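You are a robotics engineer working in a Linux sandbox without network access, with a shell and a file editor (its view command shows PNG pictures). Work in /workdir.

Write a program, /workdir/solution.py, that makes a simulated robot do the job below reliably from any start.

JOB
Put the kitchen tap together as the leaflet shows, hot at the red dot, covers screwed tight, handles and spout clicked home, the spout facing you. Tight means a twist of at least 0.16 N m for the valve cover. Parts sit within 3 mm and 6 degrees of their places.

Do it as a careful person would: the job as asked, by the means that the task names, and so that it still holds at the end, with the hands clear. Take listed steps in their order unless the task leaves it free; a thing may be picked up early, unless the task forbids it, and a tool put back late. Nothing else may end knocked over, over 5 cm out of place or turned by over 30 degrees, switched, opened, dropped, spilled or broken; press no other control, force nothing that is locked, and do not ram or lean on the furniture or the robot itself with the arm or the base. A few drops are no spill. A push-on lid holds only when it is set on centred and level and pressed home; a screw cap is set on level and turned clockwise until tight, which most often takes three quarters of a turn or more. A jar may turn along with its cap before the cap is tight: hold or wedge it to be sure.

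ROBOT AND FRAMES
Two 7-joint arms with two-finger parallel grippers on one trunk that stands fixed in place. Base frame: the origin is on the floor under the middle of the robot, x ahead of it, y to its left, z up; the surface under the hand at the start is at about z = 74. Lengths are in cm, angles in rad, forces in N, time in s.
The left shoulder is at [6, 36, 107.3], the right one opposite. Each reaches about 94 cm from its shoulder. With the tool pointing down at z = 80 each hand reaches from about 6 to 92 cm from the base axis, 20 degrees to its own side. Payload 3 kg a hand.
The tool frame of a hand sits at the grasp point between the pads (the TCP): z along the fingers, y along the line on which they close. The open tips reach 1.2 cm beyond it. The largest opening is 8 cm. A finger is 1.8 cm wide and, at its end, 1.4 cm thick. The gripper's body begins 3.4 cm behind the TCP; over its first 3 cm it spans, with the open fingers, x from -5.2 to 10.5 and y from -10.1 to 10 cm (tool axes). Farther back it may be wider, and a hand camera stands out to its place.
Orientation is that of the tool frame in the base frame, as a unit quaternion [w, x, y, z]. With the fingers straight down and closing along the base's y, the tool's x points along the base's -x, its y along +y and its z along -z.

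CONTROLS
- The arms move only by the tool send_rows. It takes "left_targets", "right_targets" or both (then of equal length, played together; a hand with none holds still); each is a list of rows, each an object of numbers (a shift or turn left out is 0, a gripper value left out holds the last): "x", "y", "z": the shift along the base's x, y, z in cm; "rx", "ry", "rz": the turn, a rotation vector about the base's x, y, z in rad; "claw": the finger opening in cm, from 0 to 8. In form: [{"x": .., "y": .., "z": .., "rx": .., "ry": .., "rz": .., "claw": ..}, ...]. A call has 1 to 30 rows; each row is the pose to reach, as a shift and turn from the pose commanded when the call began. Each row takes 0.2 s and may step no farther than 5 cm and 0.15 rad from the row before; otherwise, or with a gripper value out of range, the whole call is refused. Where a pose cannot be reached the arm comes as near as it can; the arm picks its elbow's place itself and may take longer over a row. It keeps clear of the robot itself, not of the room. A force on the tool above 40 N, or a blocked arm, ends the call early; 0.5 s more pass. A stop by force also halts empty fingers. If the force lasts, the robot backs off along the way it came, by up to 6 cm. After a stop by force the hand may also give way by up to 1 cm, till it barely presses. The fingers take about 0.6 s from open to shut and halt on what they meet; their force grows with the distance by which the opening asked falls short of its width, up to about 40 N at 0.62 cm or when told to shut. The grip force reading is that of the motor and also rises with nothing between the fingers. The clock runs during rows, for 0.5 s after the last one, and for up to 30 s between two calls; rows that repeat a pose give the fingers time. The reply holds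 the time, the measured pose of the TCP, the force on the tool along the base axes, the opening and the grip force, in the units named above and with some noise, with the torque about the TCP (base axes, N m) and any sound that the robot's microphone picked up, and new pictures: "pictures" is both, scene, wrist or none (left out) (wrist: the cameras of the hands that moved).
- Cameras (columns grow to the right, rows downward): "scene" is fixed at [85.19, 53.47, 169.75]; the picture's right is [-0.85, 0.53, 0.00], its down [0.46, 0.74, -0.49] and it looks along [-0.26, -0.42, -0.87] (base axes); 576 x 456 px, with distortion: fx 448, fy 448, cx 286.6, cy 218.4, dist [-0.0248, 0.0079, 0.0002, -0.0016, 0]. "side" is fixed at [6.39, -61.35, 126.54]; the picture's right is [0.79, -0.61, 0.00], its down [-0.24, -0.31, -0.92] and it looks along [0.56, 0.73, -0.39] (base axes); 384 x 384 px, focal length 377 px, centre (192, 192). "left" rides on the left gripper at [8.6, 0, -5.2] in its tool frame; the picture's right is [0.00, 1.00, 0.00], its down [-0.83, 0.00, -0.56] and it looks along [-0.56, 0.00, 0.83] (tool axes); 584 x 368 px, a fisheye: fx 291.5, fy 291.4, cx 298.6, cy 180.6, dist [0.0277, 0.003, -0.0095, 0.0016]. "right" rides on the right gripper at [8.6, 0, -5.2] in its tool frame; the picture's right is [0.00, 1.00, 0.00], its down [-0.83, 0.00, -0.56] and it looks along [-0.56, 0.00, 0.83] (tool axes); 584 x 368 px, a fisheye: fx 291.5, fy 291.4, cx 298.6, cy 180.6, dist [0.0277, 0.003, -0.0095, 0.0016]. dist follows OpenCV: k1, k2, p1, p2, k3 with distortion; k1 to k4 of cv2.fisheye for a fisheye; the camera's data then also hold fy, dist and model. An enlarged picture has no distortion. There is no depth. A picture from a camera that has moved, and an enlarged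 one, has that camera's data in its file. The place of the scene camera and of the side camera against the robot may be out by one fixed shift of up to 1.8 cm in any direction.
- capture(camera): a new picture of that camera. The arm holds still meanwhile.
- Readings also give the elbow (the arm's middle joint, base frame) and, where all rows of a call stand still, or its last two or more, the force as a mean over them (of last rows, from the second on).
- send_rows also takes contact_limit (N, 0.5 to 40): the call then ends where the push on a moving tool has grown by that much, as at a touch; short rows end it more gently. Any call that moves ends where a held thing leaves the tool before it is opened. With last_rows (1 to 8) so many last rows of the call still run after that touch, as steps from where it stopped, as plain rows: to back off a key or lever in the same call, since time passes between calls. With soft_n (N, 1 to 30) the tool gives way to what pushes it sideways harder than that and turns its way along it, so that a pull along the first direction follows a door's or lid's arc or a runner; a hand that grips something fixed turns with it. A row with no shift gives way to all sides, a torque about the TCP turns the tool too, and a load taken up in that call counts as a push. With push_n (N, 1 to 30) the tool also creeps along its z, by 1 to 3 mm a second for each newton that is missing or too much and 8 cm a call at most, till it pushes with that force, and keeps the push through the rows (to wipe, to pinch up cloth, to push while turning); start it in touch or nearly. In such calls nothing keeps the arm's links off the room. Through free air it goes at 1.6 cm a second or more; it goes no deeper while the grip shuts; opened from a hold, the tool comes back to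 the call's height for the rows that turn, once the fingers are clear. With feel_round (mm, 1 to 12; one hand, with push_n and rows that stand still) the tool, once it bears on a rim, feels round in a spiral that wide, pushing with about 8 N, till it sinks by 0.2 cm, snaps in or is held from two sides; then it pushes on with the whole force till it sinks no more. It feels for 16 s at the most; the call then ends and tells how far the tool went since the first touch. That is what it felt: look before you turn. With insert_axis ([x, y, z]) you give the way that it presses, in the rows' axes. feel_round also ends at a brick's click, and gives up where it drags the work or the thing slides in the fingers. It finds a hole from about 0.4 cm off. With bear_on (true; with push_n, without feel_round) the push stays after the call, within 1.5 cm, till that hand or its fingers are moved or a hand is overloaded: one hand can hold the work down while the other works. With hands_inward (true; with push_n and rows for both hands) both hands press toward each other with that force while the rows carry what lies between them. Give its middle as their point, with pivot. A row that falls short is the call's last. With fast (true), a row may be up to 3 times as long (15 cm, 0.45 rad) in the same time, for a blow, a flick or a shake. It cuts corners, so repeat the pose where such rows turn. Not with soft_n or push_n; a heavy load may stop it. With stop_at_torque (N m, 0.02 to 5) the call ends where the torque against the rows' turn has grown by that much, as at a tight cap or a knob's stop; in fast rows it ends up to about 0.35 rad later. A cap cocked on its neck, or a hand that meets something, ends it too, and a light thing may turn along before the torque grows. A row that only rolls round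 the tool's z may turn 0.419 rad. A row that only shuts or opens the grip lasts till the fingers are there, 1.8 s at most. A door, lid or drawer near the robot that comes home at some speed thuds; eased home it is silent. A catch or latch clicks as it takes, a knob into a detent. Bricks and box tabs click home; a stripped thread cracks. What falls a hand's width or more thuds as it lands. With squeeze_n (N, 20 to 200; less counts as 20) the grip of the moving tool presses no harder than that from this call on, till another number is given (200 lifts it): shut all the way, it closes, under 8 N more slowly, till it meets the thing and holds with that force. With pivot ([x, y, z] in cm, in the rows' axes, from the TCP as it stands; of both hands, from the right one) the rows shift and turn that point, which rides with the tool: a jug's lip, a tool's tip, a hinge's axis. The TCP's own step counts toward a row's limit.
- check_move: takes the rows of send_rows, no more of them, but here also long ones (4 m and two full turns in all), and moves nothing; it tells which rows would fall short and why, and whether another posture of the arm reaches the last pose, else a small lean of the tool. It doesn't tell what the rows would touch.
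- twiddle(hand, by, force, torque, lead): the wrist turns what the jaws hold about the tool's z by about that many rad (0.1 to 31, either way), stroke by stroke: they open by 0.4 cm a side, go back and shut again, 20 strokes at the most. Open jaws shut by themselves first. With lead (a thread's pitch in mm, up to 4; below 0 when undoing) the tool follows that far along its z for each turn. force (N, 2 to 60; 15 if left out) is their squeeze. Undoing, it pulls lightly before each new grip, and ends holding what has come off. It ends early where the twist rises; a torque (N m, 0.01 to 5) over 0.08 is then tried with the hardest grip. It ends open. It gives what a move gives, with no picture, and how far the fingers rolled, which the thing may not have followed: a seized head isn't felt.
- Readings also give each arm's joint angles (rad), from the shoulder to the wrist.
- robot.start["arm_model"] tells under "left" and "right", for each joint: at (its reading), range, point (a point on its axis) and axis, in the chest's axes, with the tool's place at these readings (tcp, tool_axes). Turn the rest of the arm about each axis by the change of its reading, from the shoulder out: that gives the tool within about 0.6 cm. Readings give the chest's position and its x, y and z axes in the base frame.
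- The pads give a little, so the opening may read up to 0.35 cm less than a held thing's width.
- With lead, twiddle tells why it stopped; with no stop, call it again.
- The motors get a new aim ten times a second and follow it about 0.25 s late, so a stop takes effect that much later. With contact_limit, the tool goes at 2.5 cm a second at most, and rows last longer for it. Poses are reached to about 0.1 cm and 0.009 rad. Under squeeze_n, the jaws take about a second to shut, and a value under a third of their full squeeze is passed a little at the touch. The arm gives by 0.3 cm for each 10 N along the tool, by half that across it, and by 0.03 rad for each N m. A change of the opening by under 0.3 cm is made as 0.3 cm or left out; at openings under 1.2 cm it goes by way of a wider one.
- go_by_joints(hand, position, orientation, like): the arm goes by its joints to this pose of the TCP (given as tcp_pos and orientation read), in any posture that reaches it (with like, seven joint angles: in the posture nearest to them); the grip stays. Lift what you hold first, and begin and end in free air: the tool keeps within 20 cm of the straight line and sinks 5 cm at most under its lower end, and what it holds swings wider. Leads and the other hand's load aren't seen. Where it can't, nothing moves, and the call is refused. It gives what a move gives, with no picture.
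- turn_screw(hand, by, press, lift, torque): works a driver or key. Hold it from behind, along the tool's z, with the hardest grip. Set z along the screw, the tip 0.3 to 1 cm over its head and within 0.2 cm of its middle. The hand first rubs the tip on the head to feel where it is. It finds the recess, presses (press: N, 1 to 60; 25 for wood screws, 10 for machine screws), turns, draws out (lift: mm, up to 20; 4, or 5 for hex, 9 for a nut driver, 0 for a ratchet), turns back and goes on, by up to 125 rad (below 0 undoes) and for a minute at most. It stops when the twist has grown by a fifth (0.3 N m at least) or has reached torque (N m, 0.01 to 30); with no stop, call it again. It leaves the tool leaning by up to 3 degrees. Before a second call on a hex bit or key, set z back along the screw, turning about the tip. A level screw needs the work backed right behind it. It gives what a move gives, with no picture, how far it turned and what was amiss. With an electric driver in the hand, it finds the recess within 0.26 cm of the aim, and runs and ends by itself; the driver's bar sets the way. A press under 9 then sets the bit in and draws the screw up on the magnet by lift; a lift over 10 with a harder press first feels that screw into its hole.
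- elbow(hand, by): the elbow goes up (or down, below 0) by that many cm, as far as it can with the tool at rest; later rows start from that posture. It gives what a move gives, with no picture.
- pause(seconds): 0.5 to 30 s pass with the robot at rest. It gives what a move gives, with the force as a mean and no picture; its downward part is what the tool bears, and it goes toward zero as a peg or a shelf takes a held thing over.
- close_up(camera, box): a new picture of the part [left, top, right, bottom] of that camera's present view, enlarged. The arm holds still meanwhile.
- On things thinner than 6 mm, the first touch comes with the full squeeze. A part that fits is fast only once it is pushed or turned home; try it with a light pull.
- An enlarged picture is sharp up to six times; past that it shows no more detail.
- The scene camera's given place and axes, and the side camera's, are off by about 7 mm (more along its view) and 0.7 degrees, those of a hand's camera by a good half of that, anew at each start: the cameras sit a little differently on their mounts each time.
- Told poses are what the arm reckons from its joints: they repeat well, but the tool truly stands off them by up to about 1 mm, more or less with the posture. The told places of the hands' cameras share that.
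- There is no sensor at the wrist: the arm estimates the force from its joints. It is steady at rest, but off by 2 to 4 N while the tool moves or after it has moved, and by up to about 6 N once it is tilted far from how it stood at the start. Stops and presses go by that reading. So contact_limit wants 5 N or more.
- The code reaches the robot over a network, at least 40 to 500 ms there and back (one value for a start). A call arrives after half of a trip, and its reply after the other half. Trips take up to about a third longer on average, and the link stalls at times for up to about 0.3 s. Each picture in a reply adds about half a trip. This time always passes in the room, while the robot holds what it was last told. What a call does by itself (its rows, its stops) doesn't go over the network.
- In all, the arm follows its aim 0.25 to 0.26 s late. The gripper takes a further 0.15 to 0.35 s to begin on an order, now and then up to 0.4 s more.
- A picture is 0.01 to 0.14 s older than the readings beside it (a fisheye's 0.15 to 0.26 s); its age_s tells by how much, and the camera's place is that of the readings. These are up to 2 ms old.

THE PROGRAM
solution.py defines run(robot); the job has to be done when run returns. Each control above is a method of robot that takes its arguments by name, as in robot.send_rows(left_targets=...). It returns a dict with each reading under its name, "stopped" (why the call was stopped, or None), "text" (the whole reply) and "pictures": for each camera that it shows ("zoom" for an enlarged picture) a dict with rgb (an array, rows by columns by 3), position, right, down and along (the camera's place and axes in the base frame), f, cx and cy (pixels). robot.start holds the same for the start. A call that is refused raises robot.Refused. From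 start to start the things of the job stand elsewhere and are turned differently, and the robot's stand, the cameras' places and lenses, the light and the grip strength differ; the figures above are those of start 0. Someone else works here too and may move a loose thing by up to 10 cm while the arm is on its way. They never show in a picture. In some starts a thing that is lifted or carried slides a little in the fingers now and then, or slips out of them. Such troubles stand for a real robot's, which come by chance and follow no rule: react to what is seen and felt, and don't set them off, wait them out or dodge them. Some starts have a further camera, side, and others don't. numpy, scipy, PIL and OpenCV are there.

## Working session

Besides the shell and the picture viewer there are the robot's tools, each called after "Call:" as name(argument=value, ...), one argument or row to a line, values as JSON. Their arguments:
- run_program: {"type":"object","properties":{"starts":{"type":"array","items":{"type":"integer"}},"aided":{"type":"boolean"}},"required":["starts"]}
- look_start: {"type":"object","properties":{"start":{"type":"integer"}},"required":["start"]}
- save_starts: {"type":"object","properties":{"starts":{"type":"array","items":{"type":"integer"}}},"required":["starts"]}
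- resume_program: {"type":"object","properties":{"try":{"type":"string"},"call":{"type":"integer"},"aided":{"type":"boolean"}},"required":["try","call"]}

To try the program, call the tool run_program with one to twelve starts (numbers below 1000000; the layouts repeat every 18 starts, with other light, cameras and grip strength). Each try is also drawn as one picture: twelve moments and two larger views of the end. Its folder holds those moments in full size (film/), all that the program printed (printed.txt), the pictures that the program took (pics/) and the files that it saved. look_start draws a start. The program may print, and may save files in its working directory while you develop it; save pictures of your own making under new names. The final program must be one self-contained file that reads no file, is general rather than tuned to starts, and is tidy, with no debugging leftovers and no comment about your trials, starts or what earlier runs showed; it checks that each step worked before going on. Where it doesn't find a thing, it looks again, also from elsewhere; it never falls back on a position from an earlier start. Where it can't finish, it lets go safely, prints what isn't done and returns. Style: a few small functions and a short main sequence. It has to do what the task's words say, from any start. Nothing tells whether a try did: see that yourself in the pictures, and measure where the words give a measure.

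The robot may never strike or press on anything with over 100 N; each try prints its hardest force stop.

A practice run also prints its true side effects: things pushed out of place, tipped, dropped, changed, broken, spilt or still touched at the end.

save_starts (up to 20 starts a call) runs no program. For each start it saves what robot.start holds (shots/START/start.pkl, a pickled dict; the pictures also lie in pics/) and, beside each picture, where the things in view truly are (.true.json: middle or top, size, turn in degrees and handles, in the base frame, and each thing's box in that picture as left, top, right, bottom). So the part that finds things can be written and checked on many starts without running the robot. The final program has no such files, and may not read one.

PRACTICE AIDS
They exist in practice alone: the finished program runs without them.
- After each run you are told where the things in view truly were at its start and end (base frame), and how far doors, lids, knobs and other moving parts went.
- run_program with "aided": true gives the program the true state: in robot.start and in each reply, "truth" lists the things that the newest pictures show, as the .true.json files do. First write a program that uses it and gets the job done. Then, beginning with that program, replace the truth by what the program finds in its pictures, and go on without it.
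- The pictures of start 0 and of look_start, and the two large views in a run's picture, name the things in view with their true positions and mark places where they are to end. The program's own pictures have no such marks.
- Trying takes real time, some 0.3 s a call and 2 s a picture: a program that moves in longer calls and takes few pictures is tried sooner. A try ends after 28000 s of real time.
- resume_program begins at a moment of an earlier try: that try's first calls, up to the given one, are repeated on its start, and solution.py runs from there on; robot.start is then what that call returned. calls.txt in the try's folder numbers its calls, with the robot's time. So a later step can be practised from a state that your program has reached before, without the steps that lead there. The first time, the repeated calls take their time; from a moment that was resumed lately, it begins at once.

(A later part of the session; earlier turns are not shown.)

```bash
cd /workdir/dev; cat src/10_geometry.py src/20_parts.py src/30_vision.py
```

```text
"""Assemble the kitchen tap: valves, covers, handles, bush and spout, in the leaflet's order.

Lengths are in cm. A pose is a 4 x 4 matrix. A part's frame has its origin at the foot and z along its axis;
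the tap's frame lies on the table under the middle socket, with x pointing away from the robot.
"""
from copy import copy
from dataclasses import dataclass
from functools import cached_property
from itertools import product

import cv2
import numpy as np
from scipy.optimize import least_squares
from scipy.spatial.transform import Rotation

TABLE = 74.0
X, Y, Z = np.eye(3)


class Trouble(Exception):
    """A step did not work, but may do so at another try."""


class Missing(Exception):
    """A thing that the job needs is nowhere to be seen."""


# ---------------------------------------------------------------- poses

def pose(at=(0, 0, 0), turn=(0, 0, 0)):
    T = np.eye(4)
    T[:3, :3], T[:3, 3] = cv2.Rodrigues(np.array(turn, float))[0], at
    return T


def spin(angle):
    return pose(turn=angle * Z)


def raised(T, height):
    return pose(height * Z) @ T


def apply(T, points):
    return np.asarray(points, float) @ T[:3, :3].T + T[:3, 3]


def inv(T):
    return np.linalg.inv(T)


def rotvec(T):
    return Rotation.from_matrix(T[:3, :3]).as_rotvec()


def norm(v):
    return np.sqrt(np.einsum("...i,...i", v, v))


def cross(u, v):
    return u[[1, 2, 0]] * v[[2, 0, 1]] - u[[2, 0, 1]] * v[[1, 2, 0]]


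def unit(v):
    return v / np.maximum(norm(v), 1e-9)[..., None]


def angle(u, v):
    return np.arccos(np.clip(u @ v, -1, 1))


def bearing(v):
    return np.arctan2(v[1], v[0])


def wrap(a):
    return (a + np.pi) % (2 * np.pi) - np.pi


def turns(n):
    return np.arange(n) * 2 * np.pi / n


def distance_to_segment(points, a, b):
    along = np.clip((points - a) @ (b - a) / ((b - a) @ (b - a)), 0, 1)
    return norm(points - a - np.outer(along, b - a))


# ---------------------------------------------------------------- shapes

@dataclass
class Rod:
    """A cylinder from a to b, wider at b by flare. rims names the ends that show; sides, whether its flanks do."""
    a: np.ndarray
    b: np.ndarray
    r: float
    bore: float = 0.0
    flare: float = 0.0
    rims: str = "ab"
    sides: bool = True

    @property
    def ends(self):
        return {"a": (self.a, self.r), "b": (self.b, self.r + self.flare)}

    def ring(self, centre, r, step=0.2):
        axis = unit(self.b - self.a)
        u = unit(cross(axis, X if abs(axis[0]) < 0.9 else Y))
        t = turns(max(8, int(2 * np.pi * r / step)))[:, None]
        out = np.cos(t) * u + np.sin(t) * cross(axis, u)
        return centre + r * out, np.cross(axis, out)

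    def surface(self):
        shares = np.linspace(0, 1, int(norm(self.b - self.a)) + 2)
        return np.vstack([self.ring(self.a + s * (self.b - self.a), self.r + s * self.flare, 0.7)[0] for s in shares])

    def hides(self, points, eye):
        """Which of the points lie in or behind this rod."""
        length = norm(self.b - self.a)
        axis, p, d = (self.b - self.a) / length, points - self.a, unit(eye - points)
        pz, dz = p @ axis, d @ axis + 1e-9
        p, d = p - np.outer(pz, axis), d - np.outer(dz, axis)
        dd = (d * d).sum(1) + 1e-9
        middle = -(p * d).sum(1) / dd
        core = self.r + min(self.flare, 0) - 0.03
        half = np.sqrt(np.maximum(middle ** 2 - ((p * p).sum(1) - core ** 2) / dd, 0))
        ends = np.sort([(0.02 - pz) / dz, (length - 0.02 - pz) / dz], axis=0)
        return np.maximum(np.maximum(middle - half, ends[0]), 0) < np.minimum(middle + half, ends[1])


def upright(r, z0, z1, x=0.0, y=0.0, **looks):
    return Rod(np.array([x, y, z0]), np.array([x, y, z1]), r, **looks)


def line(a, b, step=0.2):
    """Points and tangents from a to b."""
    n = max(1, round(norm(b - a) / step))
    return a + np.outer((np.arange(n) + 0.5) / n, b - a), np.tile(unit(b - a), (n, 1))


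def polygon(corners):
    corners = np.array(corners, float)
    return list(zip(corners, np.roll(corners, 1, axis=0)))


def rectangle(x, y, z=0.0):
    return polygon([(-x, -y, z), (x, -y, z), (x, y, z), (-x, y, z)])


def block(low, high, step=1.0):
    """Points on the faces of a box."""
    grid = np.array(list(product(*(np.linspace(a, b, int((b - a) / step) + 2) for a, b in zip(low, high)))))
    return grid[np.any((grid == low) | (grid == high), axis=1)]


class Shape:
    """A rigid thing made of rods and convex blocks, with further straight edges."""

    def __init__(self, rods=(), edges=(), blocks=()):
        self.rods = list(rods)
        self.pieces = [rod.surface() for rod in rods] + list(blocks)
        self.cloud = np.vstack(self.pieces)
        self.middle = (self.cloud.min(0) + self.cloud.max(0)) / 2
        self.radius = norm(self.cloud - self.middle).max()
        self.creases = [line(a, b) for a, b in edges]
        for rod in rods:
            for centre, radius in map(rod.ends.get, rod.rims):
                self.creases += [rod.ring(centre, r) for r in (radius, rod.bore) if r]

    def behind(self, rods):
        """The same thing, partly hidden by further rods."""
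        shape = copy(self)
        shape.rods = self.rods + rods
        return shape

    def outline(self, T, eye):
        """Points and tangents, in the thing's frame, of the edges that an eye sees with the thing at T."""
        eye, pieces = apply(inv(T), eye), list(self.creases)
        for rod in self.rods:
            axis = unit(rod.b - rod.a)
            across = cross(axis, eye - rod.a)
            ratio = rod.r / max(norm(across), 1e-6)
            if rod.sides and ratio < 0.3:
                side, near = unit(across), cross(unit(across), axis)
                for shift in (ratio * near + sign * np.sqrt(1 - ratio ** 2) * side for sign in (1, -1)):
                    pieces.append(line(*(centre + radius * shift for centre, radius in rod.ends.values())))
        points, tangents = (np.vstack(column) for column in zip(*pieces))
        seen = ~np.any([rod.hides(points, eye) for rod in self.rods], axis=0)
        return points[seen], tangents[seen]


# ---------------------------------------------------------------- the things on the table

POST_Y, DOT_X, BOARD_TOP = 7.5, -4.1, 3.8
PLAIN = dict(rims="", sides=False)


def post(y):
    return [upright(1.9, 4.6, 9.8, y=y, rims="b", sides=False), upright(1.36, 9.8, 10.6, y=y, bore=1.03, rims="b")]


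def tap_shape():
    rods = SOCKET.rods + [Rod(6.3 * Z - POST_Y * Y, 6.3 * Z + POST_Y * Y, 1.2, **PLAIN)]
    for y in (POST_Y, -POST_Y):
        dot = upright(0.7, BOARD_TOP - 0.1, BOARD_TOP, DOT_X, y, rims="b", sides=False)
        rods += post(y) + [dot, upright(2.6, BOARD_TOP, 4.6, y=y, **PLAIN)]
    return Shape(rods, rectangle(5.5, 13, BOARD_TOP), [block((-5.5, -13, 0), (5.5, 13, BOARD_TOP))])


def valve_shape(body):
    rods = [upright(1.1, 2.1, 3.0, **PLAIN), upright(0.95, 3.0, 3.13, rims="b", sides=False),
            upright(0.39, 3.13, 4.0, rims=""), *STEM.rods]
    lower, upper = ([apply(spin(a), [1.3, 0, z]) for a in turns(6)] for z in (2.1, 3.0))
    if body:
        rods += [upright(0.85, 0, 0.14, rims="a", sides=False), upright(0.98, 0.14, 2.1, rims="")]
    return Shape(rods, polygon(lower) + polygon(upper) + list(zip(lower, upper)))


def handle_shape():
    rods = [upright(1.1, 0, 1.7, bore=0.46, rims="a"), upright(1.1, 1.7, 2.84, rims="b", sides=False),
            upright(0.92, 2.84, 3.2, rims="a", sides=False)]
    for out in (X, Y, -X, -Y):
        root, neck, knob, tip = (2.25 * Z + r * out for r in (1.1, 1.94, 2.49, 2.9))
        rods += [Rod(root, neck, 0.36, rims=""), Rod(neck, knob, 0.36, flare=0.16, rims=""),
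                 Rod(knob, tip, 0.52, flare=-0.22, rims="b")]
    return Shape(rods)


def spout_shape():
    bend = [np.array([6 * np.cos(a) - 6, 0, 13 + 6 * np.sin(a)]) for a in np.linspace(0, np.pi, 11)]
    rods = SPIGOT.rods + [upright(1.1, 4, 13, rims=""), upright(1.1, 11.9, 13, x=-12, rims=""),
                          upright(1.25, 10.4, 11.9, x=-12)]
    return Shape(rods + [Rod(a, b, 1.1, rims="") for a, b in zip(bend, bend[1:])])


POST = Shape(post(0))
STEM = Shape([upright(0.39, 4.0, 5.86, rims=""), upright(0.39, 5.86, 6.1, flare=-0.13, rims="b")])
SOCKET = Shape([upright(2.0, 4.6, 9.8, bore=1.4, rims="b", sides=False)])
SPIGOT = Shape([upright(1.0, 0.25, 2.8, rims="a"), upright(0.8, 0, 0.25, rims="a", sides=False), upright(1.25, 2.8, 4)])
VALVE_HEAD = valve_shape(body=False)
FLANGE = Shape([upright(1.7, 2, 2.9, bore=1.06, rims="b")])
TAP = tap_shape()
RACK = Shape(blocks=[block((-7.6, -2.9, 0), (7.6, 2.9, 1.3))])
PAGE = pose((6.75, 0, 13.25), -1.1 * Y)
LEAFLET = Shape(blocks=[np.vstack([apply(PAGE, block((-14.9, -21, -0.1), (14.9, 21, 0), 1.4)),
                                   block((18, -21, 0), (19.3, 21, 10), 3)])])


@dataclass(eq=False)
class Kind:
    """A kind of part, how it is held, and how it sits in the tap."""
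    name: str
    shape: Shape
    alike: int            # in how many turns about its axis it looks the same
    grip: float           # height over its foot at which the pads bear on it
    lead: float           # how far that place lies ahead of the tool's centre
    width: float          # opening of the jaws on it
    seat: float           # height of its foot over the table when it is home
    depth: float          # how far it sinks from the first possible touch until it is home
    rests: tuple          # tilts and rolls in which it may rest on the table
    jaws: float = 0.0     # direction in which the jaws close on it
    spares: tuple = ()    # further heights, leads and widths at which it can be held
    marks: tuple = ()     # radii and heights of rings on which it is red or blue
    clicks: bool = False  # whether it clicks home, turned a set way
    clarity: float = 0.9  # how much of its outline shows in a picture

    def on_table(self, tilt, roll):
        """Poses in which it touches the table with a tilt and a roll, turned every way."""
        T = pose(turn=tilt * X) @ spin(roll)
        T = raised(T, TABLE - apply(T, self.shape.cloud)[:, 2].min())
        return [spin(a) @ T for a in turns(24)[:24 // self.alike if np.sin(tilt) < 0.1 else 24]]


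STANDING, HEAD_DOWN = (0, 0), (np.pi, 0)
VALVE = Kind("valve", valve_shape(body=True), alike=6, grip=2.6, lead=0.9, width=2.2, seat=8.47, depth=2.13,
             rests=(STANDING, (1.49, np.pi / 6)), spares=((5.2, 0.5, 0.8),), marks=((0.7, 3.13), (0.99, 1.0)))
COVER = Kind("cover", Shape([upright(1.9, 0, 1.3, bore=1.45, rims="a"), upright(1.9, 1.3, 2.6, bore=0.51, rims="b")]),
             alike=24, grip=1.7, lead=0.3, width=3.75, seat=9.8, depth=4.3, rests=(STANDING, (np.pi / 2, 0), HEAD_DOWN))
HANDLE = Kind("handle", handle_shape(), alike=4, grip=2.25, lead=0.15, width=2.7, seat=13.0, depth=1.5, clicks=True,
              rests=(STANDING, (1.065, np.pi / 4), HEAD_DOWN), jaws=np.pi / 4, spares=((0.65, 0.3, 2.2),),
              marks=((0.6, 3.2),), clarity=0.6)
BUSH = Kind("bush", Shape([upright(1.35, 0, 2, bore=1.06, rims="a"), upright(1.7, 2, 2.9, bore=1.06)]), alike=24,
            grip=2.45, lead=0.65, width=3.3, seat=7.8, depth=2.0, rests=(STANDING, (1.4, 0), HEAD_DOWN),
            spares=((0.8, 0.3, 2.7),))
SPOUT = Kind("spout", spout_shape(), alike=1, grip=12.4, lead=0.0, width=2.2, seat=7.82, depth=2.8, clicks=True,
             rests=((np.pi / 2, 0), (np.pi / 2, np.pi)), clarity=0.5)
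KINDS = (VALVE, COVER, HANDLE, BUSH, SPOUT)
STEPS = [(VALVE, "hot"), (VALVE, "cold"), (COVER, "hot"), (COVER, "cold"), (HANDLE, "hot"), (HANDLE, "cold"),
         (BUSH, "middle"), (SPOUT, "middle")]


@dataclass(eq=False)
class Part:
    kind: Kind
    pose: np.ndarray
    colour: str = ""
    fast: bool = False

    @property
    def middle(self):
        return apply(self.pose, self.kind.shape.middle)

    @property
    def cloud(self):
        return apply(self.pose, self.kind.shape.cloud)

    @property
    def tilt(self):
        return angle(self.pose[:3, 2], Z)

    def overlaps(self, other):
        return norm(self.cloud[:, None] - other.cloud).min() < 0.6 and norm(self.cloud - other.middle).min() < 1.5


# ---------------------------------------------------------------- pictures

FINGER_ROW = 245  # below this row a hand's camera sees its own fingers


class Picture:
    """A picture with its lens and the camera's pose (x right, y down, z along)."""

    def __init__(self, data, mount=np.eye(4)):
        self.rgb, self.fisheye = data["rgb"], data.get("model") == "fisheye"
        self.focal = np.array([data["f"], data.get("fy", data["f"])])
        self.centre, self.dist = np.array([data["cx"], data["cy"]]), data.get("dist")
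        self.told = pose(data["position"])
        self.told[:3, :3] = np.column_stack([data["right"], data["down"], data["along"]])
        self.pose = self.told @ mount
        self.smooth = cv2.GaussianBlur(self.rgb.astype(np.float32), (0, 0), 1.0)
        self.fields = {}

    @property
    def eye(self):
        return self.pose[:3, 3]

    def bend(self, off_axis):
        return 1 + sum(k * off_axis ** (2 * i + 2) for i, k in enumerate(self.dist))

    def project(self, points):
        p = (points - self.eye) @ self.pose[:3, :3]
        if not self.fisheye:
            return self.centre + self.focal * p[..., :2] / np.maximum(p[..., 2:], 1.0)
        off_axis = np.minimum(np.arctan2(norm(p[..., :2]), p[..., 2]), 1.5)[..., None]
        return self.centre + self.focal * unit(p[..., :2]) * off_axis * self.bend(off_axis)

    def meet(self, pixel, point, normal=Z):
        """Where the ray through a pixel meets a plane."""
        q = (np.asarray(pixel, float) - self.centre) / self.focal
        if self.fisheye:
            off_axis = bent = norm(q)[..., None]
            for _ in range(6):
                off_axis = bent / self.bend(off_axis)
            q = unit(q) * np.tan(np.minimum(off_axis, 1.5))
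        ray = np.concatenate([q, np.ones_like(q[..., :1])], axis=-1) @ self.pose[:3, :3].T
        return self.eye + ray * ((point - self.eye) @ normal / (ray @ normal))[..., None]

    def scale(self, point):
        """Pixels per cm at a point."""
        return self.focal[0] / max(norm(point - self.eye) if self.fisheye else (point - self.eye) @ self.pose[:3, 2], 1)

    def shows(self, pixels, border=2):
        return np.all((pixels > border) & (pixels < np.array(self.rgb.shape[1::-1]) - border), axis=-1)

    def colours(self, pixels):
        pixels = pixels.reshape(-1, *pixels.shape[-2:]).astype(np.float32)
        return cv2.remap(self.smooth, pixels, None, cv2.INTER_LINEAR, borderMode=cv2.BORDER_REPLICATE)

    @cached_property
    def tint(self):
        """How blue rather than red each pixel is, whatever its brightness."""
        return np.log((self.smooth[..., 2] + 12) / (self.smooth[..., 0] + 12))

    def ground(self):
        """The point of the table's plane that each pixel looks at."""
        return self.meet(np.dstack(np.indices(self.tint.shape)[::-1]), TABLE * Z)

    def things(self, table_tint):
        """Mask of the pixels that differ from the bare table round them."""
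        bare = (np.abs(self.tint - table_tint) < 0.2).astype(np.float32)
        total, weight = (cv2.blur(cv2.blur(a, (41, 41)), (41, 41)) for a in (self.tint * bare, bare))
        return np.abs(self.tint - (total + 0.01 * table_tint) / (weight + 0.01)) > 0.14

    def mask(self, shape, T, margin=0.0):
        """Mask of the pixels that a thing covers, grown by a margin."""
        mask, width = np.zeros(self.tint.shape, np.uint8), round(2 * margin * self.scale(apply(T, shape.middle)))
        for piece in shape.pieces:
            hull = cv2.convexHull(np.round(self.project(apply(T, piece))).astype(np.int32))
            cv2.fillConvexPoly(mask, hull, 1)
            cv2.polylines(mask, [hull], True, 1, max(1, width))
        return mask > 0

    def trace(self, T, points, tangents):
        """Pixels and unit normals of an outline."""
        pixels = self.project(apply(T, points))
        along = unit(self.project(apply(T, points + 0.01 * tangents)) - pixels)
        return pixels, along[:, ::-1] * [1, -1]

    def edge_field(self, shrink):
        """Edge directions (doubled angles, of length about 1) in the picture shrunk by a factor."""
        if shrink not in self.fields:
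            small = cv2.GaussianBlur(self.rgb.astype(np.float32), (0, 0), 0.7 * shrink)[::shrink, ::shrink]
            gy, gx = np.gradient(small, axis=(0, 1))
            energy = (gx * gx + gy * gy).sum(2)
            doubled = np.dstack([(gx * gx - gy * gy).sum(2), 2 * (gx * gy).sum(2)])
            usual = 0.6 * energy + 0.4 * cv2.GaussianBlur(energy, (0, 0), 2.0) + 6 * np.median(energy) + 4
            self.fields[shrink] = np.pad(doubled / usual[..., None], ((1, 1), (1, 1), (0, 0)))
        return self.fields[shrink]

    def nearest_edges(self, pixels, normals, reach):
        """The clearest edge within reach pixels along each normal, and whether there is one."""
        steps = np.arange(-reach - 1, reach + 1.1, 0.5)
        profile = self.colours(pixels[:, None] + normals[:, None] * steps[:, None])
        slope, steps = norm(profile[:, 2:] - profile[:, :-2]), steps[1:-1]
        best = np.argmax((slope * (1 - 0.7 * (steps / (reach + 1)) ** 2))[:, 1:-1], axis=1) + 1
        before, peak, after = (slope[np.arange(len(best)), best + k] for k in (-1, 0, 1))
        between = np.clip(0.5 * (before - after) / np.minimum(before - 2 * peak + after, -1e-6), -1, 1)
        return pixels + normals * (steps[best] + 0.5 * between)[:, None], self.shows(pixels, reach) & (peak > 3)


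# ---------------------------------------------------------------- fitting shapes to pictures

def agreement(picture, shape, T, cell, reach=0.0):
    """How well a thing's outline lies on edges (up to about 1), at its best shift within reach, and that shift."""
    scale = picture.scale(apply(T, shape.middle))
    shrink = max(1, round(scale * cell))
    edges, steps = picture.edge_field(shrink), int(np.ceil(reach * scale / shrink))
    pixels, normals = picture.trace(T, *shape.outline(T, picture.eye))
    doubled = np.column_stack([normals[:, 0] ** 2 - normals[:, 1] ** 2, 2 * normals[:, 0] * normals[:, 1]])
    cells = np.round(pixels / shrink).astype(int)[:, :, None] + np.arange(-steps, steps + 1) + 1
    columns, rows = np.clip(cells[:, 0], 0, edges.shape[1] - 1), np.clip(cells[:, 1], 0, edges.shape[0] - 1)
    scores = np.einsum("nijk,nk->ij", edges[rows[:, :, None], columns[:, None, :]], doubled) / len(pixels)
    return scores.max(), (np.array(np.unravel_index(scores.argmax(), scores.shape))[::-1] - steps) * shrink


def search(picture, shape, guesses, reach, normal=Z, cell=0.08):
    """The guesses, each shifted by up to reach in a plane to where it suits the picture, best first."""
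    found = []
    for T in guesses:
        middle = apply(T, shape.middle)
        score, shift = agreement(picture, shape, T, cell, reach)
        found.append((score, pose(picture.meet(picture.project(middle) + shift, middle, normal) - middle) @ T))
    return [T for _, T in sorted(found, key=lambda item: -item[0])]


def refine(pictures, shape, T, spread, axes=np.eye(4), reaches=(0.16, 0.08, 0.04, 0.03)):
    """Score and pose near T at which the outline lies on edges. spread: three shifts and three turns along axes."""
    pivot = axes.copy()
    pivot[:3, 3] = apply(T, shape.middle)
    rest, spread, x = inv(pivot) @ T, np.array(spread, float), np.zeros(6)

    def moved(x):
        return pivot @ pose(*(x * spread).reshape(2, 3)) @ rest

    def misses(x):
        rows = np.concatenate([((picture.project(apply(moved(x), points)) - edges) * normals).sum(1)
                               for picture, points, edges, normals in targets])
        return np.r_[np.sign(rows) * np.sqrt(np.log1p(rows ** 2)), x]

    for reach in reaches:
        targets = []
        for picture in pictures:
            points, tangents = shape.outline(T, picture.eye)
            pixels, normals = picture.trace(T, points, tangents)
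            width = max(2, round(reach * picture.scale(pivot[:3, 3])))
            edges, valid = picture.nearest_edges(pixels, normals, width)
            targets.append((picture, points[valid], edges[valid], normals[valid] / (0.3 * width)))
        x = least_squares(misses, x, max_nfev=8).x
        T = moved(x)
    return float(np.mean([agreement(picture, shape, T, 0.035)[0] for picture in pictures])), T


def place_outline(views, frame, size, poses):
    """Score and pose on the table at which a rectangle has things inside it and bare table round it."""
    def scores(poses, gap):
        inner, outer = (apply(frame, np.vstack([line(a, b, 2.5)[0] for a, b in rectangle(*(np.array(size) + g))]))
                        for g in (-gap, gap))
        total = 0
        for points, sign in ((inner, 1), (outer[outer[:, 2] < 8], -1)):
            points = np.einsum("pij,nj->pni", poses[:, :3, :3], points) + poses[:, None, :3, 3]
            seen = things = 0
            for picture, mask in views:
                pixels = picture.project(points)
                valid = picture.shows(pixels) & (pixels[..., 1] < FINGER_ROW)
                columns, rows = np.moveaxis(np.round(pixels).astype(int) * valid[..., None], -1, 0)
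                seen, things = seen + valid, things + mask[rows, columns] * valid
            total = total + sign * ((things + 0.05) / (seen + 0.1)).mean(1)
        return total

    best = poses[scores(poses, 1.6).argmax()]
    for step in (0.6, 0.2):
        poses = np.array([best @ pose((i * step, j * step, 0), 0.05 * k * step * Z)
                          for i, j, k in product(range(-4, 5), repeat=3)])
        best = poses[(scores(poses, 1.2) + scores(poses, 0.7) + scores(poses, 0.3)).argmax()]
    return scores(best[None], 1.6)[0], best


def overlap(picture, things, shape, T):
    """How well a thing at T accounts for the pixels that are not table (0 to 1)."""
    inside, near = picture.mask(shape, T, 0.1), picture.mask(shape, T, 0.9)
    covered = (things & inside).sum()
    return covered / max((things & near).sum(), 1) * min(1, covered / (0.45 * max(inside.sum(), 1)))


def colour_of(picture, kind, T):
    """Whether a part is hot (red) or cold (blue), if that shows."""
    if not kind.marks:
        return ""
    points = np.array([apply(spin(a), [r, 0, z]) for r, z in kind.marks for a in turns(24)])
    hidden = np.any([rod.hides(points, apply(inv(T), picture.eye)) for rod in kind.shape.rods], axis=0)
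    red, green, blue = picture.colours(picture.project(apply(T, points)))[0].T + 12
    hot, cold = (~hidden & (red > 1.6 * green)).sum(), (~hidden & (blue > 1.1 * red)).sum()
    return "" if max(hot, cold) < 6 else "hot" if hot > cold else "cold"


def by_knurl(picture, T):
    """The pose of a cover seen from the side, its foot being the end that the knurl lies nearer to."""
    facing = bearing(apply(inv(T), picture.eye))
    arcs = [[apply(spin(facing + a), [1.9, 0, z]) for a in np.linspace(-0.7, 0.7, 60)] for z in (0.6, 2.0)]
    foot, top = np.median(norm(np.diff(picture.colours(picture.project(apply(T, arcs))), n=2, axis=1)), axis=1)
    return T @ pose(2 * COVER.shape.middle, np.pi * X) if top > 2.5 * foot else T


ON_TABLE = (0.3, 0.3, 0, 0, 0, 0.1)


def settle(picture, things, kind, T, reach):
    """Score (about 1 if it is there) and pose of a part that rests on the table within reach of T."""
    middle, cell = pose(apply(T, kind.shape.middle)), max(0.08, 0.02 * kind.shape.radius)
    guesses = [middle @ spin(a) @ inv(middle) @ T for a in np.linspace(-0.16, 0.16, 9)]
    T = search(picture, kind.shape, guesses, reach, cell=cell)[0]
    score, T = refine([picture], kind.shape, T, ON_TABLE, reaches=(2 * cell, cell, 0.04, 0.03))
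    if kind is COVER and abs(T[2, 2]) < 0.5:
        T = by_knurl(picture, T)
    return score * overlap(picture, things, kind.shape, T) / kind.clarity, T


def recognise(picture, things, pixel, kinds, reach):
    """Score and part, of the given kinds, that suit the picture best near a pixel."""
    found = []
    for kind, rest in ((kind, rest) for kind in kinds for rest in kind.rests):
        guesses, coarse = [], max(0.12, 0.035 * kind.shape.radius)
        for T in kind.on_table(*rest):
            middle = apply(T, kind.shape.middle)
            guesses.append(pose(picture.meet(pixel, middle) - middle) @ T)
        for T in search(picture, kind.shape, guesses, reach, cell=coarse)[:2]:
            score, T = settle(picture, things, kind, T, 3 * coarse)
            found.append((score, Part(kind, T, colour_of(picture, kind, T))))
    return max(found, key=lambda item: item[0])
```

```bash
cd /workdir/dev; cat src/40_arm.py src/50_bench.py
```

```text
# ---------------------------------------------------------------- the arms

DOWN = pose(turn=np.pi * Y)                                      # tool pointing down, camera toward the robot
CAMERA = pose((8.6, 0, -5.2), -0.5966 * Y) @ spin(np.pi / 2)     # a hand's camera in its tool frame
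BODY = [(-2.2, -10.1, -6, 2.2, 10.1, -3.4), (-3.3, -10.1, -10, 3.3, 10.1, -6),
        (-5.3, -1.8, -8.5, 11, 1.8, -4.5), (-4.8, -4.8, -29, 4.8, 4.8, -10)]
REACH, WRIST_TURN = 71.9, 2.86


def finger_boxes(opening):
    near = opening / 2
    sizes = ((near + 1.5, -0.6, 1.25), (near + 2.7, -3.4, -0.6))
    return [(-0.9, y0, z0, 0.9, y1, z1) for far, z0, z1 in sizes for y0, y1 in ((near, far), (-far, -near))]


def distance_to_boxes(points, boxes):
    boxes = np.array(boxes)
    return norm(np.maximum(np.maximum(boxes[:, :3] - points[:, None], points[:, None] - boxes[:, 3:]), 0)).min(initial=9)


def lowest(T, boxes):
    """Height over the table of the lowest corner of some boxes that ride with the tool."""
    return T[2, 3] - TABLE + (np.reshape(boxes, (-1, 2, 3)) * T[2, :3]).min(1).sum(1).min()


def viewpoint(point, distance, heading, slant):
    """Tool pose from which its camera looks at a point, slanting from straight down toward a heading."""
    return pose(point) @ spin(heading) @ pose(turn=(0.5966 - slant) * Y) @ DOWN @ pose(-apply(CAMERA, distance * Z))


def hover(T):
    """The pose, backed off from T, from which the hand's camera sees what lies at T."""
    return raised(T @ pose(-7 * Z), 2)


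def rows_for(path, start):
    names = ("x", "y", "z", "rx", "ry", "rz")
    return [dict(zip(names, map(float, np.r_[T[:3, 3] - start[:3, 3], rotvec(T @ inv(start))]))) for T in path]


class Arm:
    """One arm with its gripper and camera. load is the part it holds, with its pose in the tool frame."""

    def __init__(self, robot, side):
        self.robot, self.side, self.sign = robot, side, 1 if side == "left" else -1
        self.shoulder = np.array([6, 36 * self.sign, 107.3])
        self.reply, self.lens = robot.start, robot.start["pictures"][side]
        self.mount, self.table_tint, self.load = np.eye(4), None, None
        self.gape, self.clicks = 8.0, 0

    def reading(self, name):
        return self.reply[f"{self.side}_{name}"]

    @property
    def pose(self):
        return pose(self.reading("tcp_pos"), Rotation.from_quat(np.roll(self.reading("orientation"), -1)).as_rotvec())

    def heading(self, point):
        return bearing(point - self.shoulder)

    def wrist(self, T):
        """The middle of the wrist, and the direction in which the forearm bulges there."""
        behind, z = apply(T, -20.7 * Z), T[:3, 2]
        bulge = unit(cross(self.shoulder - behind + 30 * Z, z))
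        return behind + 8.8 * cross(z, bulge), bulge

    def coordinates(self, T):
        """Position, tilt and turn of the tool; the turn is counted within the range of the last joint."""
        tilt = unit(cross(-Z, T[:3, 2])) * angle(-Z, T[:3, 2])
        middle = self.heading(apply(T, -20.7 * Z)) - 0.77 * self.sign
        return np.r_[T[:3, 3], tilt, middle + wrap(bearing((pose(turn=-tilt) @ T @ DOWN)[:, 0]) - middle)]

    def slack(self, T):
        """How far the arm is, at a pose, from full stretch (cm) and from the end of its last joint (rad)."""
        twist = self.coordinates(T)[6] - self.heading(apply(T, -20.7 * Z)) + 0.77 * self.sign
        return REACH - norm(self.wrist(T)[0] - self.shoulder), WRIST_TURN - abs(twist)

    def reaches(self, T):
        stretch, twist = self.slack(T)
        return stretch > 0.6 and twist > 0.15

    def clearance(self, T, cloud, opening, load=None):
        """Least distance from the hand, the forearm and the load to the obstacles; the fingers may near the table."""
        local, (wrist, bulge) = apply(inv(T), cloud), self.wrist(T)
        near_body = local[(local[:, 2] < -0.2) & (np.abs(local[:, 0]) < 14.2) & (np.abs(local[:, 1]) < 13.3)]
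        gaps = [distance_to_boxes(near_body, BODY), lowest(T, BODY),
                distance_to_boxes(local[norm(local) < 10.5], finger_boxes(opening))]
        forearm = wrist + 20 * unit(self.shoulder + 30 * Z - wrist)
        for end in (wrist, wrist + 8.5 * bulge):
            high = cloud[cloud[:, 2] > end[2] - 11]
            gaps += [end[2] - TABLE - 7, distance_to_segment(high, end, forearm).min(initial=20) - 7]
        if load:
            boxes = [np.r_[piece.min(0), piece.max(0)] for piece in load.kind.shape.pieces]
            local = apply(inv(load.pose), local)
            near = norm(local - load.kind.shape.middle) < load.kind.shape.radius + 4
            gaps += [distance_to_boxes(local[near], boxes), lowest(T @ load.pose, boxes)]
        return min(gaps)

    def route(self, stops, step=4.0, turn=0.13):
        """Poses in short steps through the stops, turning the way that the wrist can."""
        path, stops = [], [self.coordinates(T) for T in stops]
        for a, b in zip(stops, stops[1:]):
            n = np.ceil(max(norm(b[:3] - a[:3]) / step, np.hypot(norm(b[3:6] - a[3:6]), b[6] - a[6]) / turn))
            path += [pose(c[:3], c[3:6]) @ spin(c[6]) @ DOWN for c in np.linspace(a, b, int(n) + 1)[1:]]
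        return path

    def can_follow(self, stops):
        path = self.route([self.pose] + stops, step=30, turn=0.8)[:30]
        try:
            answer = self.robot.check_move(**{f"{self.side}_targets": rows_for(path, self.pose)})
        except self.robot.Refused:
            return True
        return f"{self.side} hand would fall short" not in answer

    def send(self, rows, **options):
        """Play rows; returns why the call was stopped, if it was."""
        self.reply = self.robot.send_rows(**{f"{self.side}_targets": rows}, **options)
        self.clicks += "snap" in self.reply["text"]
        if self.load and ("left the tool" in (self.reply["stopped"] or "") or self.reading("opening") < 0.4):
            name, self.load = self.load.kind.name, None
            raise Trouble(f"the {name} slipped out of the fingers")
        return self.reply["stopped"]

    def follow(self, path, **options):
        for i in range(0, len(path), 20):
            stopped = self.send(rows_for(path[i:i + 20], self.pose), **options)
            if stopped:
                return stopped
        return None

    def move(self, *stops, step=4.0, **options):
        """Move through free air and come to rest."""
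        stopped = self.follow(self.route([self.pose, *stops], step) + [stops[-1]] * 2, **options)
        if stopped or norm(self.pose[:3, 3] - stops[-1][:3, 3]) > 1:
            raise Trouble(f"the {self.side} arm {'met something' if stopped else 'fell short'}")

    def back_off(self):
        """Draw the hand up and back, as far as it will go."""
        self.follow(self.route([self.pose, raised(self.pose, 3), hover(self.pose)], step=1.5))

    def open(self, gape):
        self.gape, self.load = gape, None
        self.send([{"claw": float(gape)}])

    def shut(self):
        self.send([{"claw": 0.0}])

    def capture(self):
        return Picture(self.robot.capture(camera=self.side)["pictures"][self.side], self.mount)

    def look(self, point, radius):
        """An enlarged picture of a ball round a point."""
        view = Picture(self.lens)
        view.pose = self.pose @ CAMERA @ self.mount
        centre, half = view.project(point), max(radius * view.scale(point), 24)
        low, high = (np.clip(centre + d, 0, view.rgb.shape[1::-1]).astype(int) for d in (-half, half))
        if (high - low).min() < 12:
            raise Trouble(f"the {self.side} camera cannot see the place")
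        reply = self.robot.close_up(camera=self.side, box=[*map(int, low), *map(int, high)])
        return Picture(reply["pictures"]["zoom"], self.mount)


# ---------------------------------------------------------------- the bench: what is where

WORK_AREA = np.array([(28, -62), (100, 66)])
# For each round of looking: the points looked at (y for the left arm), distance, heading off the arm's own, slant.
ROUNDS = [[((58, 22), 46, 0, 0.45), ((78, 20), 42, 0, 0.3), ((94, 16), 46, 0.15, 0.6)],
          [((48, 12), 36, -0.9, 0.4), ((84, 4), 34, -0.7, 0.3), ((84, 38), 36, 0, 0.45), ((54, 44), 38, -0.6, 0.4)],
          [((42, 30), 40, -2.4, 0.4), ((68, 0), 32, -1.6, 0.45), ((76, 18), 34, -2.6, 0.2), ((70, 50), 38, 0.8, 0.4)]]


def in_work_area(points):
    return np.all((points[..., :2] > WORK_AREA[0]) & (points[..., :2] < WORK_AREA[1]), axis=-1)


def poses_on_table(xs, ys, yaws):
    return np.array([pose((x, y, TABLE), yaw * Z) for x, y, yaw in product(xs, ys, yaws)])


def landmarks(y):
    """The dot, the post's mouth and the middle socket's mouth, in the tap's frame."""
    return np.array([(DOT_X, y, BOARD_TOP), (0, y, 10.6), (0, 0, 9.8)])


def sight_tap(picture, T, reach):
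    """The pose near T at which the tap suits one picture, whatever the error in the camera's place."""
    along = picture.pose[:3, 2]
    T = search(picture, TAP, [pose(k * reach * along) @ T for k in np.linspace(-0.9, 0.9, 9)], reach, along, 0.12)[0]
    return refine([picture], TAP, T, (0.3, 0.3, 0.3, 0.01, 0.01, 0.02), reaches=(0.25, 0.12, 0.06, 0.04))[1]


class Bench:
    """The two arms and what they know of the table."""

    def __init__(self, robot):
        self.arms = [Arm(robot, "left"), Arm(robot, "right")]
        self.fixed, self.loose, self.fitted, self.post_y, self.tried = {}, [], {}, {}, []

    @property
    def tap(self):
        return self.fixed[TAP]

    def other(self, arm):
        return self.arms[arm is self.arms[0]]

    def seat(self, kind, place):
        return self.tap @ pose((0, self.post_y[place], kind.seat))

    def forget(self, part):
        self.loose = [other for other in self.loose if other is not part]

    def tries_at(self, T):
        return sum(np.allclose(T, other, atol=0.2) for other in self.tried)

    def obstacles(self, without=None, hand=None):
        """Points on all that is known to be on the table, and on one hand."""
        parts = [part for part in [*self.loose, *self.fitted.values()] if part is not without]
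        things = [*self.fixed.items(), *((part.kind.shape, part.pose) for part in parts)]
        clouds = [np.empty((0, 3))] + [apply(T, shape.cloud) for shape, T in things]
        if hand:
            clouds += [apply(hand.pose, block(box[:3], box[3:], 2.5)) for box in BODY + finger_boxes(8)]
            if hand.load:
                clouds.append(apply(hand.pose @ hand.load.pose, hand.load.kind.shape.cloud))
        return np.vstack(clouds)

    def travel(self, arm, goal):
        """Take an arm to a pose, no higher over the things than it needs to."""
        cloud = self.obstacles(hand=self.other(arm))

        def room(T):
            return arm.clearance(T, cloud, arm.reading("opening"), arm.load)

        if room(arm.pose) < 0.5:
            arm.back_off()
        needed = np.clip(min(room(arm.pose), room(goal)) - 0.2, 0.2, 2.0)
        for height in (TABLE, 88, 94, 98, 103, 109, 116):
            stops = [raised(T, max(0, height - T[2, 3])) for T in (arm.pose, goal)] + [goal]
            if all(room(T) > needed for T in arm.route([arm.pose] + stops, step=2.5, turn=0.2)):
                return arm.move(*stops)
        raise Trouble(f"there is no free way for the {arm.side} arm")

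    def park(self, arm):
        goal = pose((36, 56 * arm.sign, 108)) @ DOWN
        if norm(arm.pose[:3, 3] - goal[:3, 3]) > 2:
            self.travel(arm, goal)

    def can_follow(self, arm, stops):
        self.park(self.other(arm))
        return arm.can_follow(stops)

    def aim(self, arm, point, distance, heading, slant):
        """Turn an arm's camera on a point, as nearly from the given side and slant as there is room for."""
        cloud = self.obstacles(hand=self.other(arm))
        changes = sorted(product(np.arange(-6, 7) * 0.25, (0, 0.15, -0.15, 0.3, -0.3, 0.45), (0, 6, 12)),
                         key=lambda c: abs(c[0]) + 2 * abs(c[1]) + 0.1 * c[2])
        for turn, tilt, back in changes:
            T = viewpoint(point, distance + back, heading + turn, slant + tilt)
            if arm.reaches(T) and arm.clearance(T, cloud, arm.reading("opening")) > 3:
                return self.travel(arm, T)
        raise Trouble(f"the {arm.side} camera finds no place to look from")

    def stations(self, number):
        """Take the arms through a round of looking; yields the arm at each place."""
        for arm in self.arms:
            self.park(self.other(arm))
            for (x, y), distance, turn, slant in ROUNDS[number % len(ROUNDS)]:
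                point = np.array([x, y * arm.sign, TABLE])
                self.aim(arm, point, distance, arm.heading(point) + turn * arm.sign, slant)
                yield arm

    def measure(self):
        """Find the tap, the rack and the leaflet, and calibrate both cameras on the tap."""
        taken = []
        for number in range(len(ROUNDS)):
            for arm in self.stations(number):
                picture = arm.capture()
                if arm.table_tint is None:
                    arm.table_tint = np.median(picture.tint[:FINGER_ROW][in_work_area(picture.ground())[:FINGER_ROW]])
                taken.append((arm, picture, picture.things(arm.table_tint)))
            self.find_fixtures([view[1:] for view in taken])
            if TAP in self.fixed:
                break
        else:
            raise Trouble("the tap's body was not found")
        self.calibrate()
        for arm, picture, _ in taken:
            picture.pose = picture.told @ arm.mount
        self.find_fixtures([view[1:] for view in taken])

    def find_fixtures(self, views):
        def look_for(shape, frame, size, xs, ys, enough):
            if shape in self.fixed:
                grid = self.fixed[shape][None]
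            else:
                grid = poses_on_table(np.arange(*xs, 2), np.arange(*ys, 2), np.linspace(-0.6, 0.6, 7))
            score, T = place_outline(views, frame, size, grid)
            if score > enough:
                self.fixed[shape] = T

        if TAP not in self.fixed:
            look_for(TAP, pose(1.9 * Z), (6, 13.5), (45, 88), (-30, 36), 0.6)
        if TAP in self.fixed:
            look_for(RACK, pose(Z), (7.7, 3), (45, 92), (-50, 56), 0.6)
            look_for(LEAFLET, PAGE, (14.9, 21), (self.tap[0, 3] + 12, 108), (-30, 40), 0.3)

    def picture_tap(self, arm):
        """Enlarged pictures of both posts from several sides, each with the post's y."""
        taken = []
        for distance, turn, slant in ((38, 0, 0.4), (22, 1.2, 0.55), (20, 0, 0.6), (22, -1.2, 0.55), (28, -2.5, 0.3)):
            centre = apply(self.tap, 8 * Z)
            self.aim(arm, centre, distance, arm.heading(centre) + turn * arm.sign, slant)
            if not taken:
                picture, guesses = arm.look(centre, 15), [self.tap @ spin(a) for a in np.arange(-0.15, 0.16, 0.03)]
                T = search(picture, TAP, guesses, 3, cell=0.25)[0]
                self.fixed[TAP] = refine([picture], TAP, T, ON_TABLE, reaches=(0.5, 0.25, 0.12))[1]
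            taken += [(arm, arm.look(apply(self.tap, [-1, 0.8 * y, 8]), 6.5), y) for y in (POST_Y, -POST_Y)]
        return taken

    def calibrate(self):
        """Solve for the tap's pose and for how each camera sits on its hand; see which post is the hot one."""
        taken = []
        for arm in self.arms:
            self.park(self.other(arm))
            taken += self.picture_tap(arm)
        guess, x = self.tap, np.zeros(15)

        def misses(x):
            self.fixed[TAP] = guess @ pose((x[12], x[13], 0), x[14] * Z)
            for arm, (shift, turn) in zip(self.arms, x[:12].reshape(2, 2, 3)):
                arm.mount = pose(0.6 * shift, 0.01 * turn)
            rows = [0.3 * x[:12]]
            for (arm, picture, y), pixels in zip(taken, sightings):
                picture.pose, points = picture.told @ arm.mount, apply(self.tap, landmarks(y))
                rows.append((picture.project(points) - pixels).ravel() / picture.scale(points[1]) / 0.03)
            return np.concatenate(rows)

        for reach in (1.8, 0.4):
            sightings = [picture.project(apply(sight_tap(picture, self.tap, reach), landmarks(y))) for _, picture, y in taken]
            x = least_squares(misses, x, loss="soft_l1").x
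            if np.median(np.abs(misses(x))) > 6:
                raise Trouble("the pictures of the tap do not agree with each other")
        redness = sum(y * (picture.colours(pixels)[0, 0] @ [1, 0, -1]) for (_, picture, y), pixels in zip(taken, sightings))
        self.post_y = {"hot": POST_Y * np.sign(redness), "cold": -POST_Y * np.sign(redness), "middle": 0.0}

    def fixtures_in(self, picture, margin):
        things = [*self.fixed.items(), *((part.kind.shape, part.pose) for part in self.fitted.values())]
        return np.any([picture.mask(shape, T, margin) for shape, T in things], axis=0)

    def things_in(self, picture, arm):
        return picture.things(arm.table_tint) & ~self.fixtures_in(picture, 0.3)

    def scan(self, arm, near=None):
        """Bring the list of loose parts up to date with what an arm's camera shows (near a point, if one is given)."""
        picture = arm.capture()
        ground = picture.ground()
        in_view = in_work_area(ground) & (norm(ground - picture.eye) < 70)
        in_view[FINGER_ROW:] = in_view[:2] = False
        clear = in_view & ~self.fixtures_in(picture, 0.5)
        things = picture.things(arm.table_tint) & clear
        for part in self.loose:
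            place = picture.mask(part.kind.shape, part.pose)
            in_plain_view = (clear & place).sum() > 0.7 * place.sum() > 0 and unit(picture.eye - part.middle)[2] > 0.7
            if in_plain_view and (things & place).sum() < 0.15 * place.sum():
                self.forget(part)
            else:
                things &= ~picture.mask(part.kind.shape, part.pose, 0.8)
        count, labels = cv2.connectedComponents(cv2.dilate(things.astype(np.uint8), np.ones((5, 5), np.uint8)))
        for label in sorted(range(1, count), key=lambda label: -(labels == label).sum()):
            points = picture.meet(np.argwhere(things & (labels == label))[:, ::-1], (TABLE + 1.8) * Z)
            if len(points) and len(points) > picture.scale(points[0]) ** 2 and in_view[labels == label].mean() > 0.97:
                (x, y), radius = cv2.minEnclosingCircle(points[:, :2].astype(np.float32))
                centre = np.array([x, y, TABLE + 1.8])
                if radius < 14 and (near is None or norm(centre - near) < 14 + radius):
                    part = self.identify(arm, centre, radius)
                    if part:
                        self.loose = [other for other in self.loose if not part.overlaps(other)] + [part]
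                        things &= ~picture.mask(part.kind.shape, part.pose, 0.8)

    def identify(self, arm, centre, radius):
        """The part that a blob is, if any."""
        picture = arm.look(centre, max(radius + 3, 5.5))
        kinds = [kind for kind in KINDS if (kind is SPOUT) == (radius > 6)]
        score, part = recognise(picture, self.things_in(picture, arm), picture.project(centre), kinds, 4 if radius > 6 else 2)
        return part if score > 0.55 else None

    def look_over(self, arm):
        """Scan the table under an arm's hand, from further sides while a part is not accounted for."""
        point = np.r_[arm.pose[:2, 3], TABLE]
        for turn in (0, 1.1, -1.1):
            self.aim(arm, point, 32, arm.heading(point) + turn * arm.sign, 0.3)
            self.scan(arm)
            if len(self.loose) + len(self.fitted) >= len(STEPS):
                break

    def survey(self, number=0):
        for arm in self.stations(number):
            self.scan(arm)
```

```bash
cd /workdir/dev; cat src/60_plan.py
```

```text
# ---------------------------------------------------------------- choosing an arm and a grip

GAPE = 1.4  # how much wider than a part the jaws open round it
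PITCHES = [pose(turn=a * Y) for a in turns(72)]


def spans(part, spare):
    """Where the jaws may close level on a part: frames with y along their line, each with a lead and the width there.

    The spare ones serve only to move it about on the table.
    """
    kind, lying = part.kind, np.sin(part.tilt) > 0.35
    level = bearing(cross(Z, part.pose[:3, 2]) @ part.pose[:3, :3])
    for a in level + turns(2) if lying else kind.jaws + turns({VALVE: 12, SPOUT: 2}.get(kind, kind.alike)):
        corners = 0.4 if kind is VALVE and abs(np.sin(3 * a)) > 0.7 else 0
        for height, lead, width in [(kind.grip, kind.lead, kind.width + corners), *kind.spares * spare]:
            yield part.pose @ pose(height * Z, (a - np.pi / 2) * Z), lead, width
    if spare and lying and kind in (VALVE, COVER, BUSH):
        for a in bearing(part.pose[:3, 2]) + np.pi / 2 + turns(2):
            yield pose(part.middle, a * Z), 0.2, 2 * kind.shape.middle[2]


def grips(part, spare=False):
    """Tool poses that hold a part and are otherwise clear of it and of the table, each with the part's width."""
    for (across, lead, width), pitch in product(spans(part, spare), PITCHES):
        T = across @ pitch @ DOWN @ pose(-lead * Z)
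        if angle(T[:3, 2], -Z) < 0.9:
            T = raised(T, max(0, 0.1 - lowest(T, finger_boxes(width + GAPE))))
            cloud = apply(inv(T), part.cloud)
            if distance_to_boxes(cloud, BODY) > 0.3 and distance_to_boxes(cloud, finger_boxes(width + 0.6)) > 0:
                yield T, width


def straddles(part):
    """Tool poses with a finger on the table on each side of a part, however it lies, each with its width there."""
    for yaw, shift, pitch in product(turns(24), (0, 0.7, -0.7, 1.4, -1.4), np.linspace(-0.8, 0.8, 9)):
        T = pose(part.middle, yaw * Z) @ pose(shift * X, pitch * Y) @ DOWN
        T = raised(T, 0.2 - lowest(T, finger_boxes(8)))
        cloud = apply(inv(T), part.cloud)
        between = cloud[np.abs(cloud[:, 0]) < 1.2, 1]
        if len(between) > 8 and np.ptp(between) + GAPE < 8 and distance_to_boxes(cloud, BODY) > 0.3:
            yield T @ pose((between.min() + between.max()) / 2 * Y), np.ptp(between)


def in_tap(goal):
    return goal[2, 3] > TABLE + 6


class Judge:
    """Rates tool poses among obstacles: 0 is ideal, infinity impossible."""

    def __init__(self, cloud):
        self.cloud, self.known = cloud, {}

    def __call__(self, arm, T, opening, short=0.0):
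        key = (arm.side, (np.round(T, 2) + 0.0).tobytes(), opening, short)
            self.known[key] = self.rate(arm, T, opening, short)

    def rate(self, arm, T, opening, short):
        """The hand has to get from its hovering pose to within a height, short, of T."""
        if not (arm.reaches(T) and arm.reaches(hover(T)) and arm.reaches(raised(T, 4.5))):
            return np.inf
        room = np.inf
        for P in (raised(T, short), raised(T, 3), T @ pose(-3.5 * Z), hover(T)):
            room = min(room, arm.clearance(P, self.cloud, opening))
            if room < 0.25:
                return np.inf
        stretch, twist = arm.slack(T)
        others = self.cloud[norm(self.cloud - T[:3, 3]) > 3]
        hidden = distance_to_segment(others, T[:3, 3], (hover(T) @ CAMERA)[:3, 3]).min() < 1.5
        return (4 * angle(T[:3, 2], -Z) ** 2 + 0.15 * max(0, 5 - stretch) + max(0, 0.8 - twist) - 0.05 * twist
                + 2 * max(0, 1.3 - room) ** 2 + hidden)

    def putting(self, arm, goal, load, width):
        """Rates bringing a held part to a goal; in the tap it may be let go before it is quite home."""
        T = goal @ inv(load.pose)
        if load.kind is not SPOUT and angle(T[:3, 2], -Z) > 1.08:
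            return np.inf
        return self(arm, T, width + GAPE, 0.4 * load.kind.depth * in_tap(goal))


@dataclass
class Carry:
    """An arm takes a part, which is so wide there, with its tool at take, and brings it to goal."""
    cost: float
    arm: Arm
    part: Part
    take: np.ndarray
    width: float
    goal: np.ndarray


def carries(bench, judge, part, goals):
    """The ways of bringing a part to one of the goals, best first."""
    found = []
    for arm, (take, width) in product(bench.arms, grips(part, spare=not any(map(in_tap, goals)))):
        cost, load = judge(arm, take, width + GAPE), Part(part.kind, inv(take) @ part.pose)
        if cost < np.inf:
            cost += min(abs(width - part.kind.width), 1) + bench.tries_at(take)
            costs = [cost + judge.putting(arm, goal, load, width) for goal in goals]
            found += [Carry(costs[i], arm, part, take, width, goals[i]) for i in np.argsort(costs)[:2] if costs[i] < np.inf]
    return sorted(found, key=lambda carry: carry.cost)


def first_possible(bench, options):
    """The first of some carries that the robot says it can follow."""
    for carry in options[:30]:
        put = carry.goal @ inv(carry.part.pose) @ carry.take
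        if bench.can_follow(carry.arm, [hover(carry.take), carry.take, hover(carry.take), hover(put), put]):
            return carry
    return None


def free_places(bench, part, rests, height=0.0):
    """Poses for a part, with the given tilts and rolls, at the roomiest place that both arms reach."""
    cloud, shape = bench.obstacles(without=part)[:, :2], part.kind.shape
    spot = max(np.array(list(product(range(42, 61, 3), range(-30, 31, 3)))),
               key=lambda spot: min(norm(cloud - spot).min(), shape.radius + 14) - 0.1 * norm(spot - (51, 0)))
    poses = [T for rest in rests for T in part.kind.on_table(*rest)]
    return [pose(np.r_[spot - apply(T, shape.middle)[:2], height]) @ T for T in poses]


def present_rests(part):
    """The tilts and rolls in which a part would rest without being turned over."""
    tilt = min((tilt for tilt, _ in part.kind.rests), key=lambda tilt: abs(tilt - part.tilt))
    return [rest for rest in part.kind.rests if rest[0] == tilt]


def alike(kind, poses):
    return [T @ spin(a) for T in poses for a in turns(kind.alike)]


def plan_carry(bench, part, seat):
    """The best carry of a part: to its seat, or else to a place on the table from which it gets there more easily."""
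    kind, judge = part.kind, Judge(bench.obstacles(without=part))
    stages = [alike(kind, [seat])]
    if STANDING in kind.rests:
        stages.append(alike(kind, free_places(bench, part, [STANDING])))
    if part.tilt > 2.4:
        stages = [free_places(bench, part, [(1.66, kind.rests[1][1])], 0.6)]
    for goals in stages:
        carry = first_possible(bench, carries(bench, judge, part, goals))
        if carry:
            return carry
    places = free_places(bench, part, present_rests(part))
    handy = [T for T in places if any(carries(bench, judge, Part(kind, T), goals) for goals in stages)]
    return first_possible(bench, carries(bench, judge, part, alike(kind, handy) if part.tilt > 2.4 else handy))


def plan_nudge(bench, part):
    """An arm, a part that cannot be picked as it lies, and a tool pose and width at which to squeeze it."""
    judge = Judge(bench.obstacles(without=part))
    options = [(judge(arm, T, width + GAPE) + 0.3 * width + norm(T[:2, 3] - part.middle[:2]) + 2 * bench.tries_at(T),
                arm, T, width) for arm, (T, width) in product(bench.arms, straddles(part))]
    for cost, arm, T, width in sorted(options, key=lambda option: option[0])[:30]:
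        if cost < np.inf and bench.can_follow(arm, [hover(T), T]):
            return arm, part, T, width
    return None


def plan_clearing(bench, part):
    """A carry that takes a neighbour out of the way of a part."""
    for other in sorted(bench.loose, key=lambda other: norm(other.cloud - part.middle).min()):
        if other is not part and norm(other.cloud - part.middle).min() < 13:
            judge, places = Judge(bench.obstacles(without=other)), free_places(bench, other, present_rests(other))
            carry = first_possible(bench, carries(bench, judge, other, places))
            if carry:
                return carry
    return None


def plan_return(bench, arm):
    """Where to put a held part back on the table: the usual way up if the hand can do that, or else as it is held."""
    part, judge, up = arm.load, Judge(bench.obstacles()), -arm.load.pose[2, :3]

    def cost(goal):
        return judge.putting(arm, goal, part, arm.gape - GAPE)

    for rest in (part.kind.rests[0], (angle(up, Z), np.arctan2(up[0], up[1]))):
        goal = min(alike(part.kind, free_places(bench, part, [rest])), key=cost)
        if cost(goal) < np.inf:
            return goal
    raise Trouble(f"there is no place to put the {part.kind.name} down")


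def plan_touch(bench, part, poses, opening):
    """The best arm, and the best of some tool poses, for working on a part in the tap."""
    judge = Judge(bench.obstacles(without=part))
    options = [(arm, T) for arm in bench.arms for T in poses if judge(arm, T, opening) < np.inf]
    options.sort(key=lambda item: judge(*item, opening) + 0.01 * norm(item[0].pose - item[1]).sum())
    for arm, T in options[:30]:
        if bench.can_follow(arm, [hover(T), T]):
            return arm, T
    raise Trouble(f"no hand gets at the {part.kind.name}")
```

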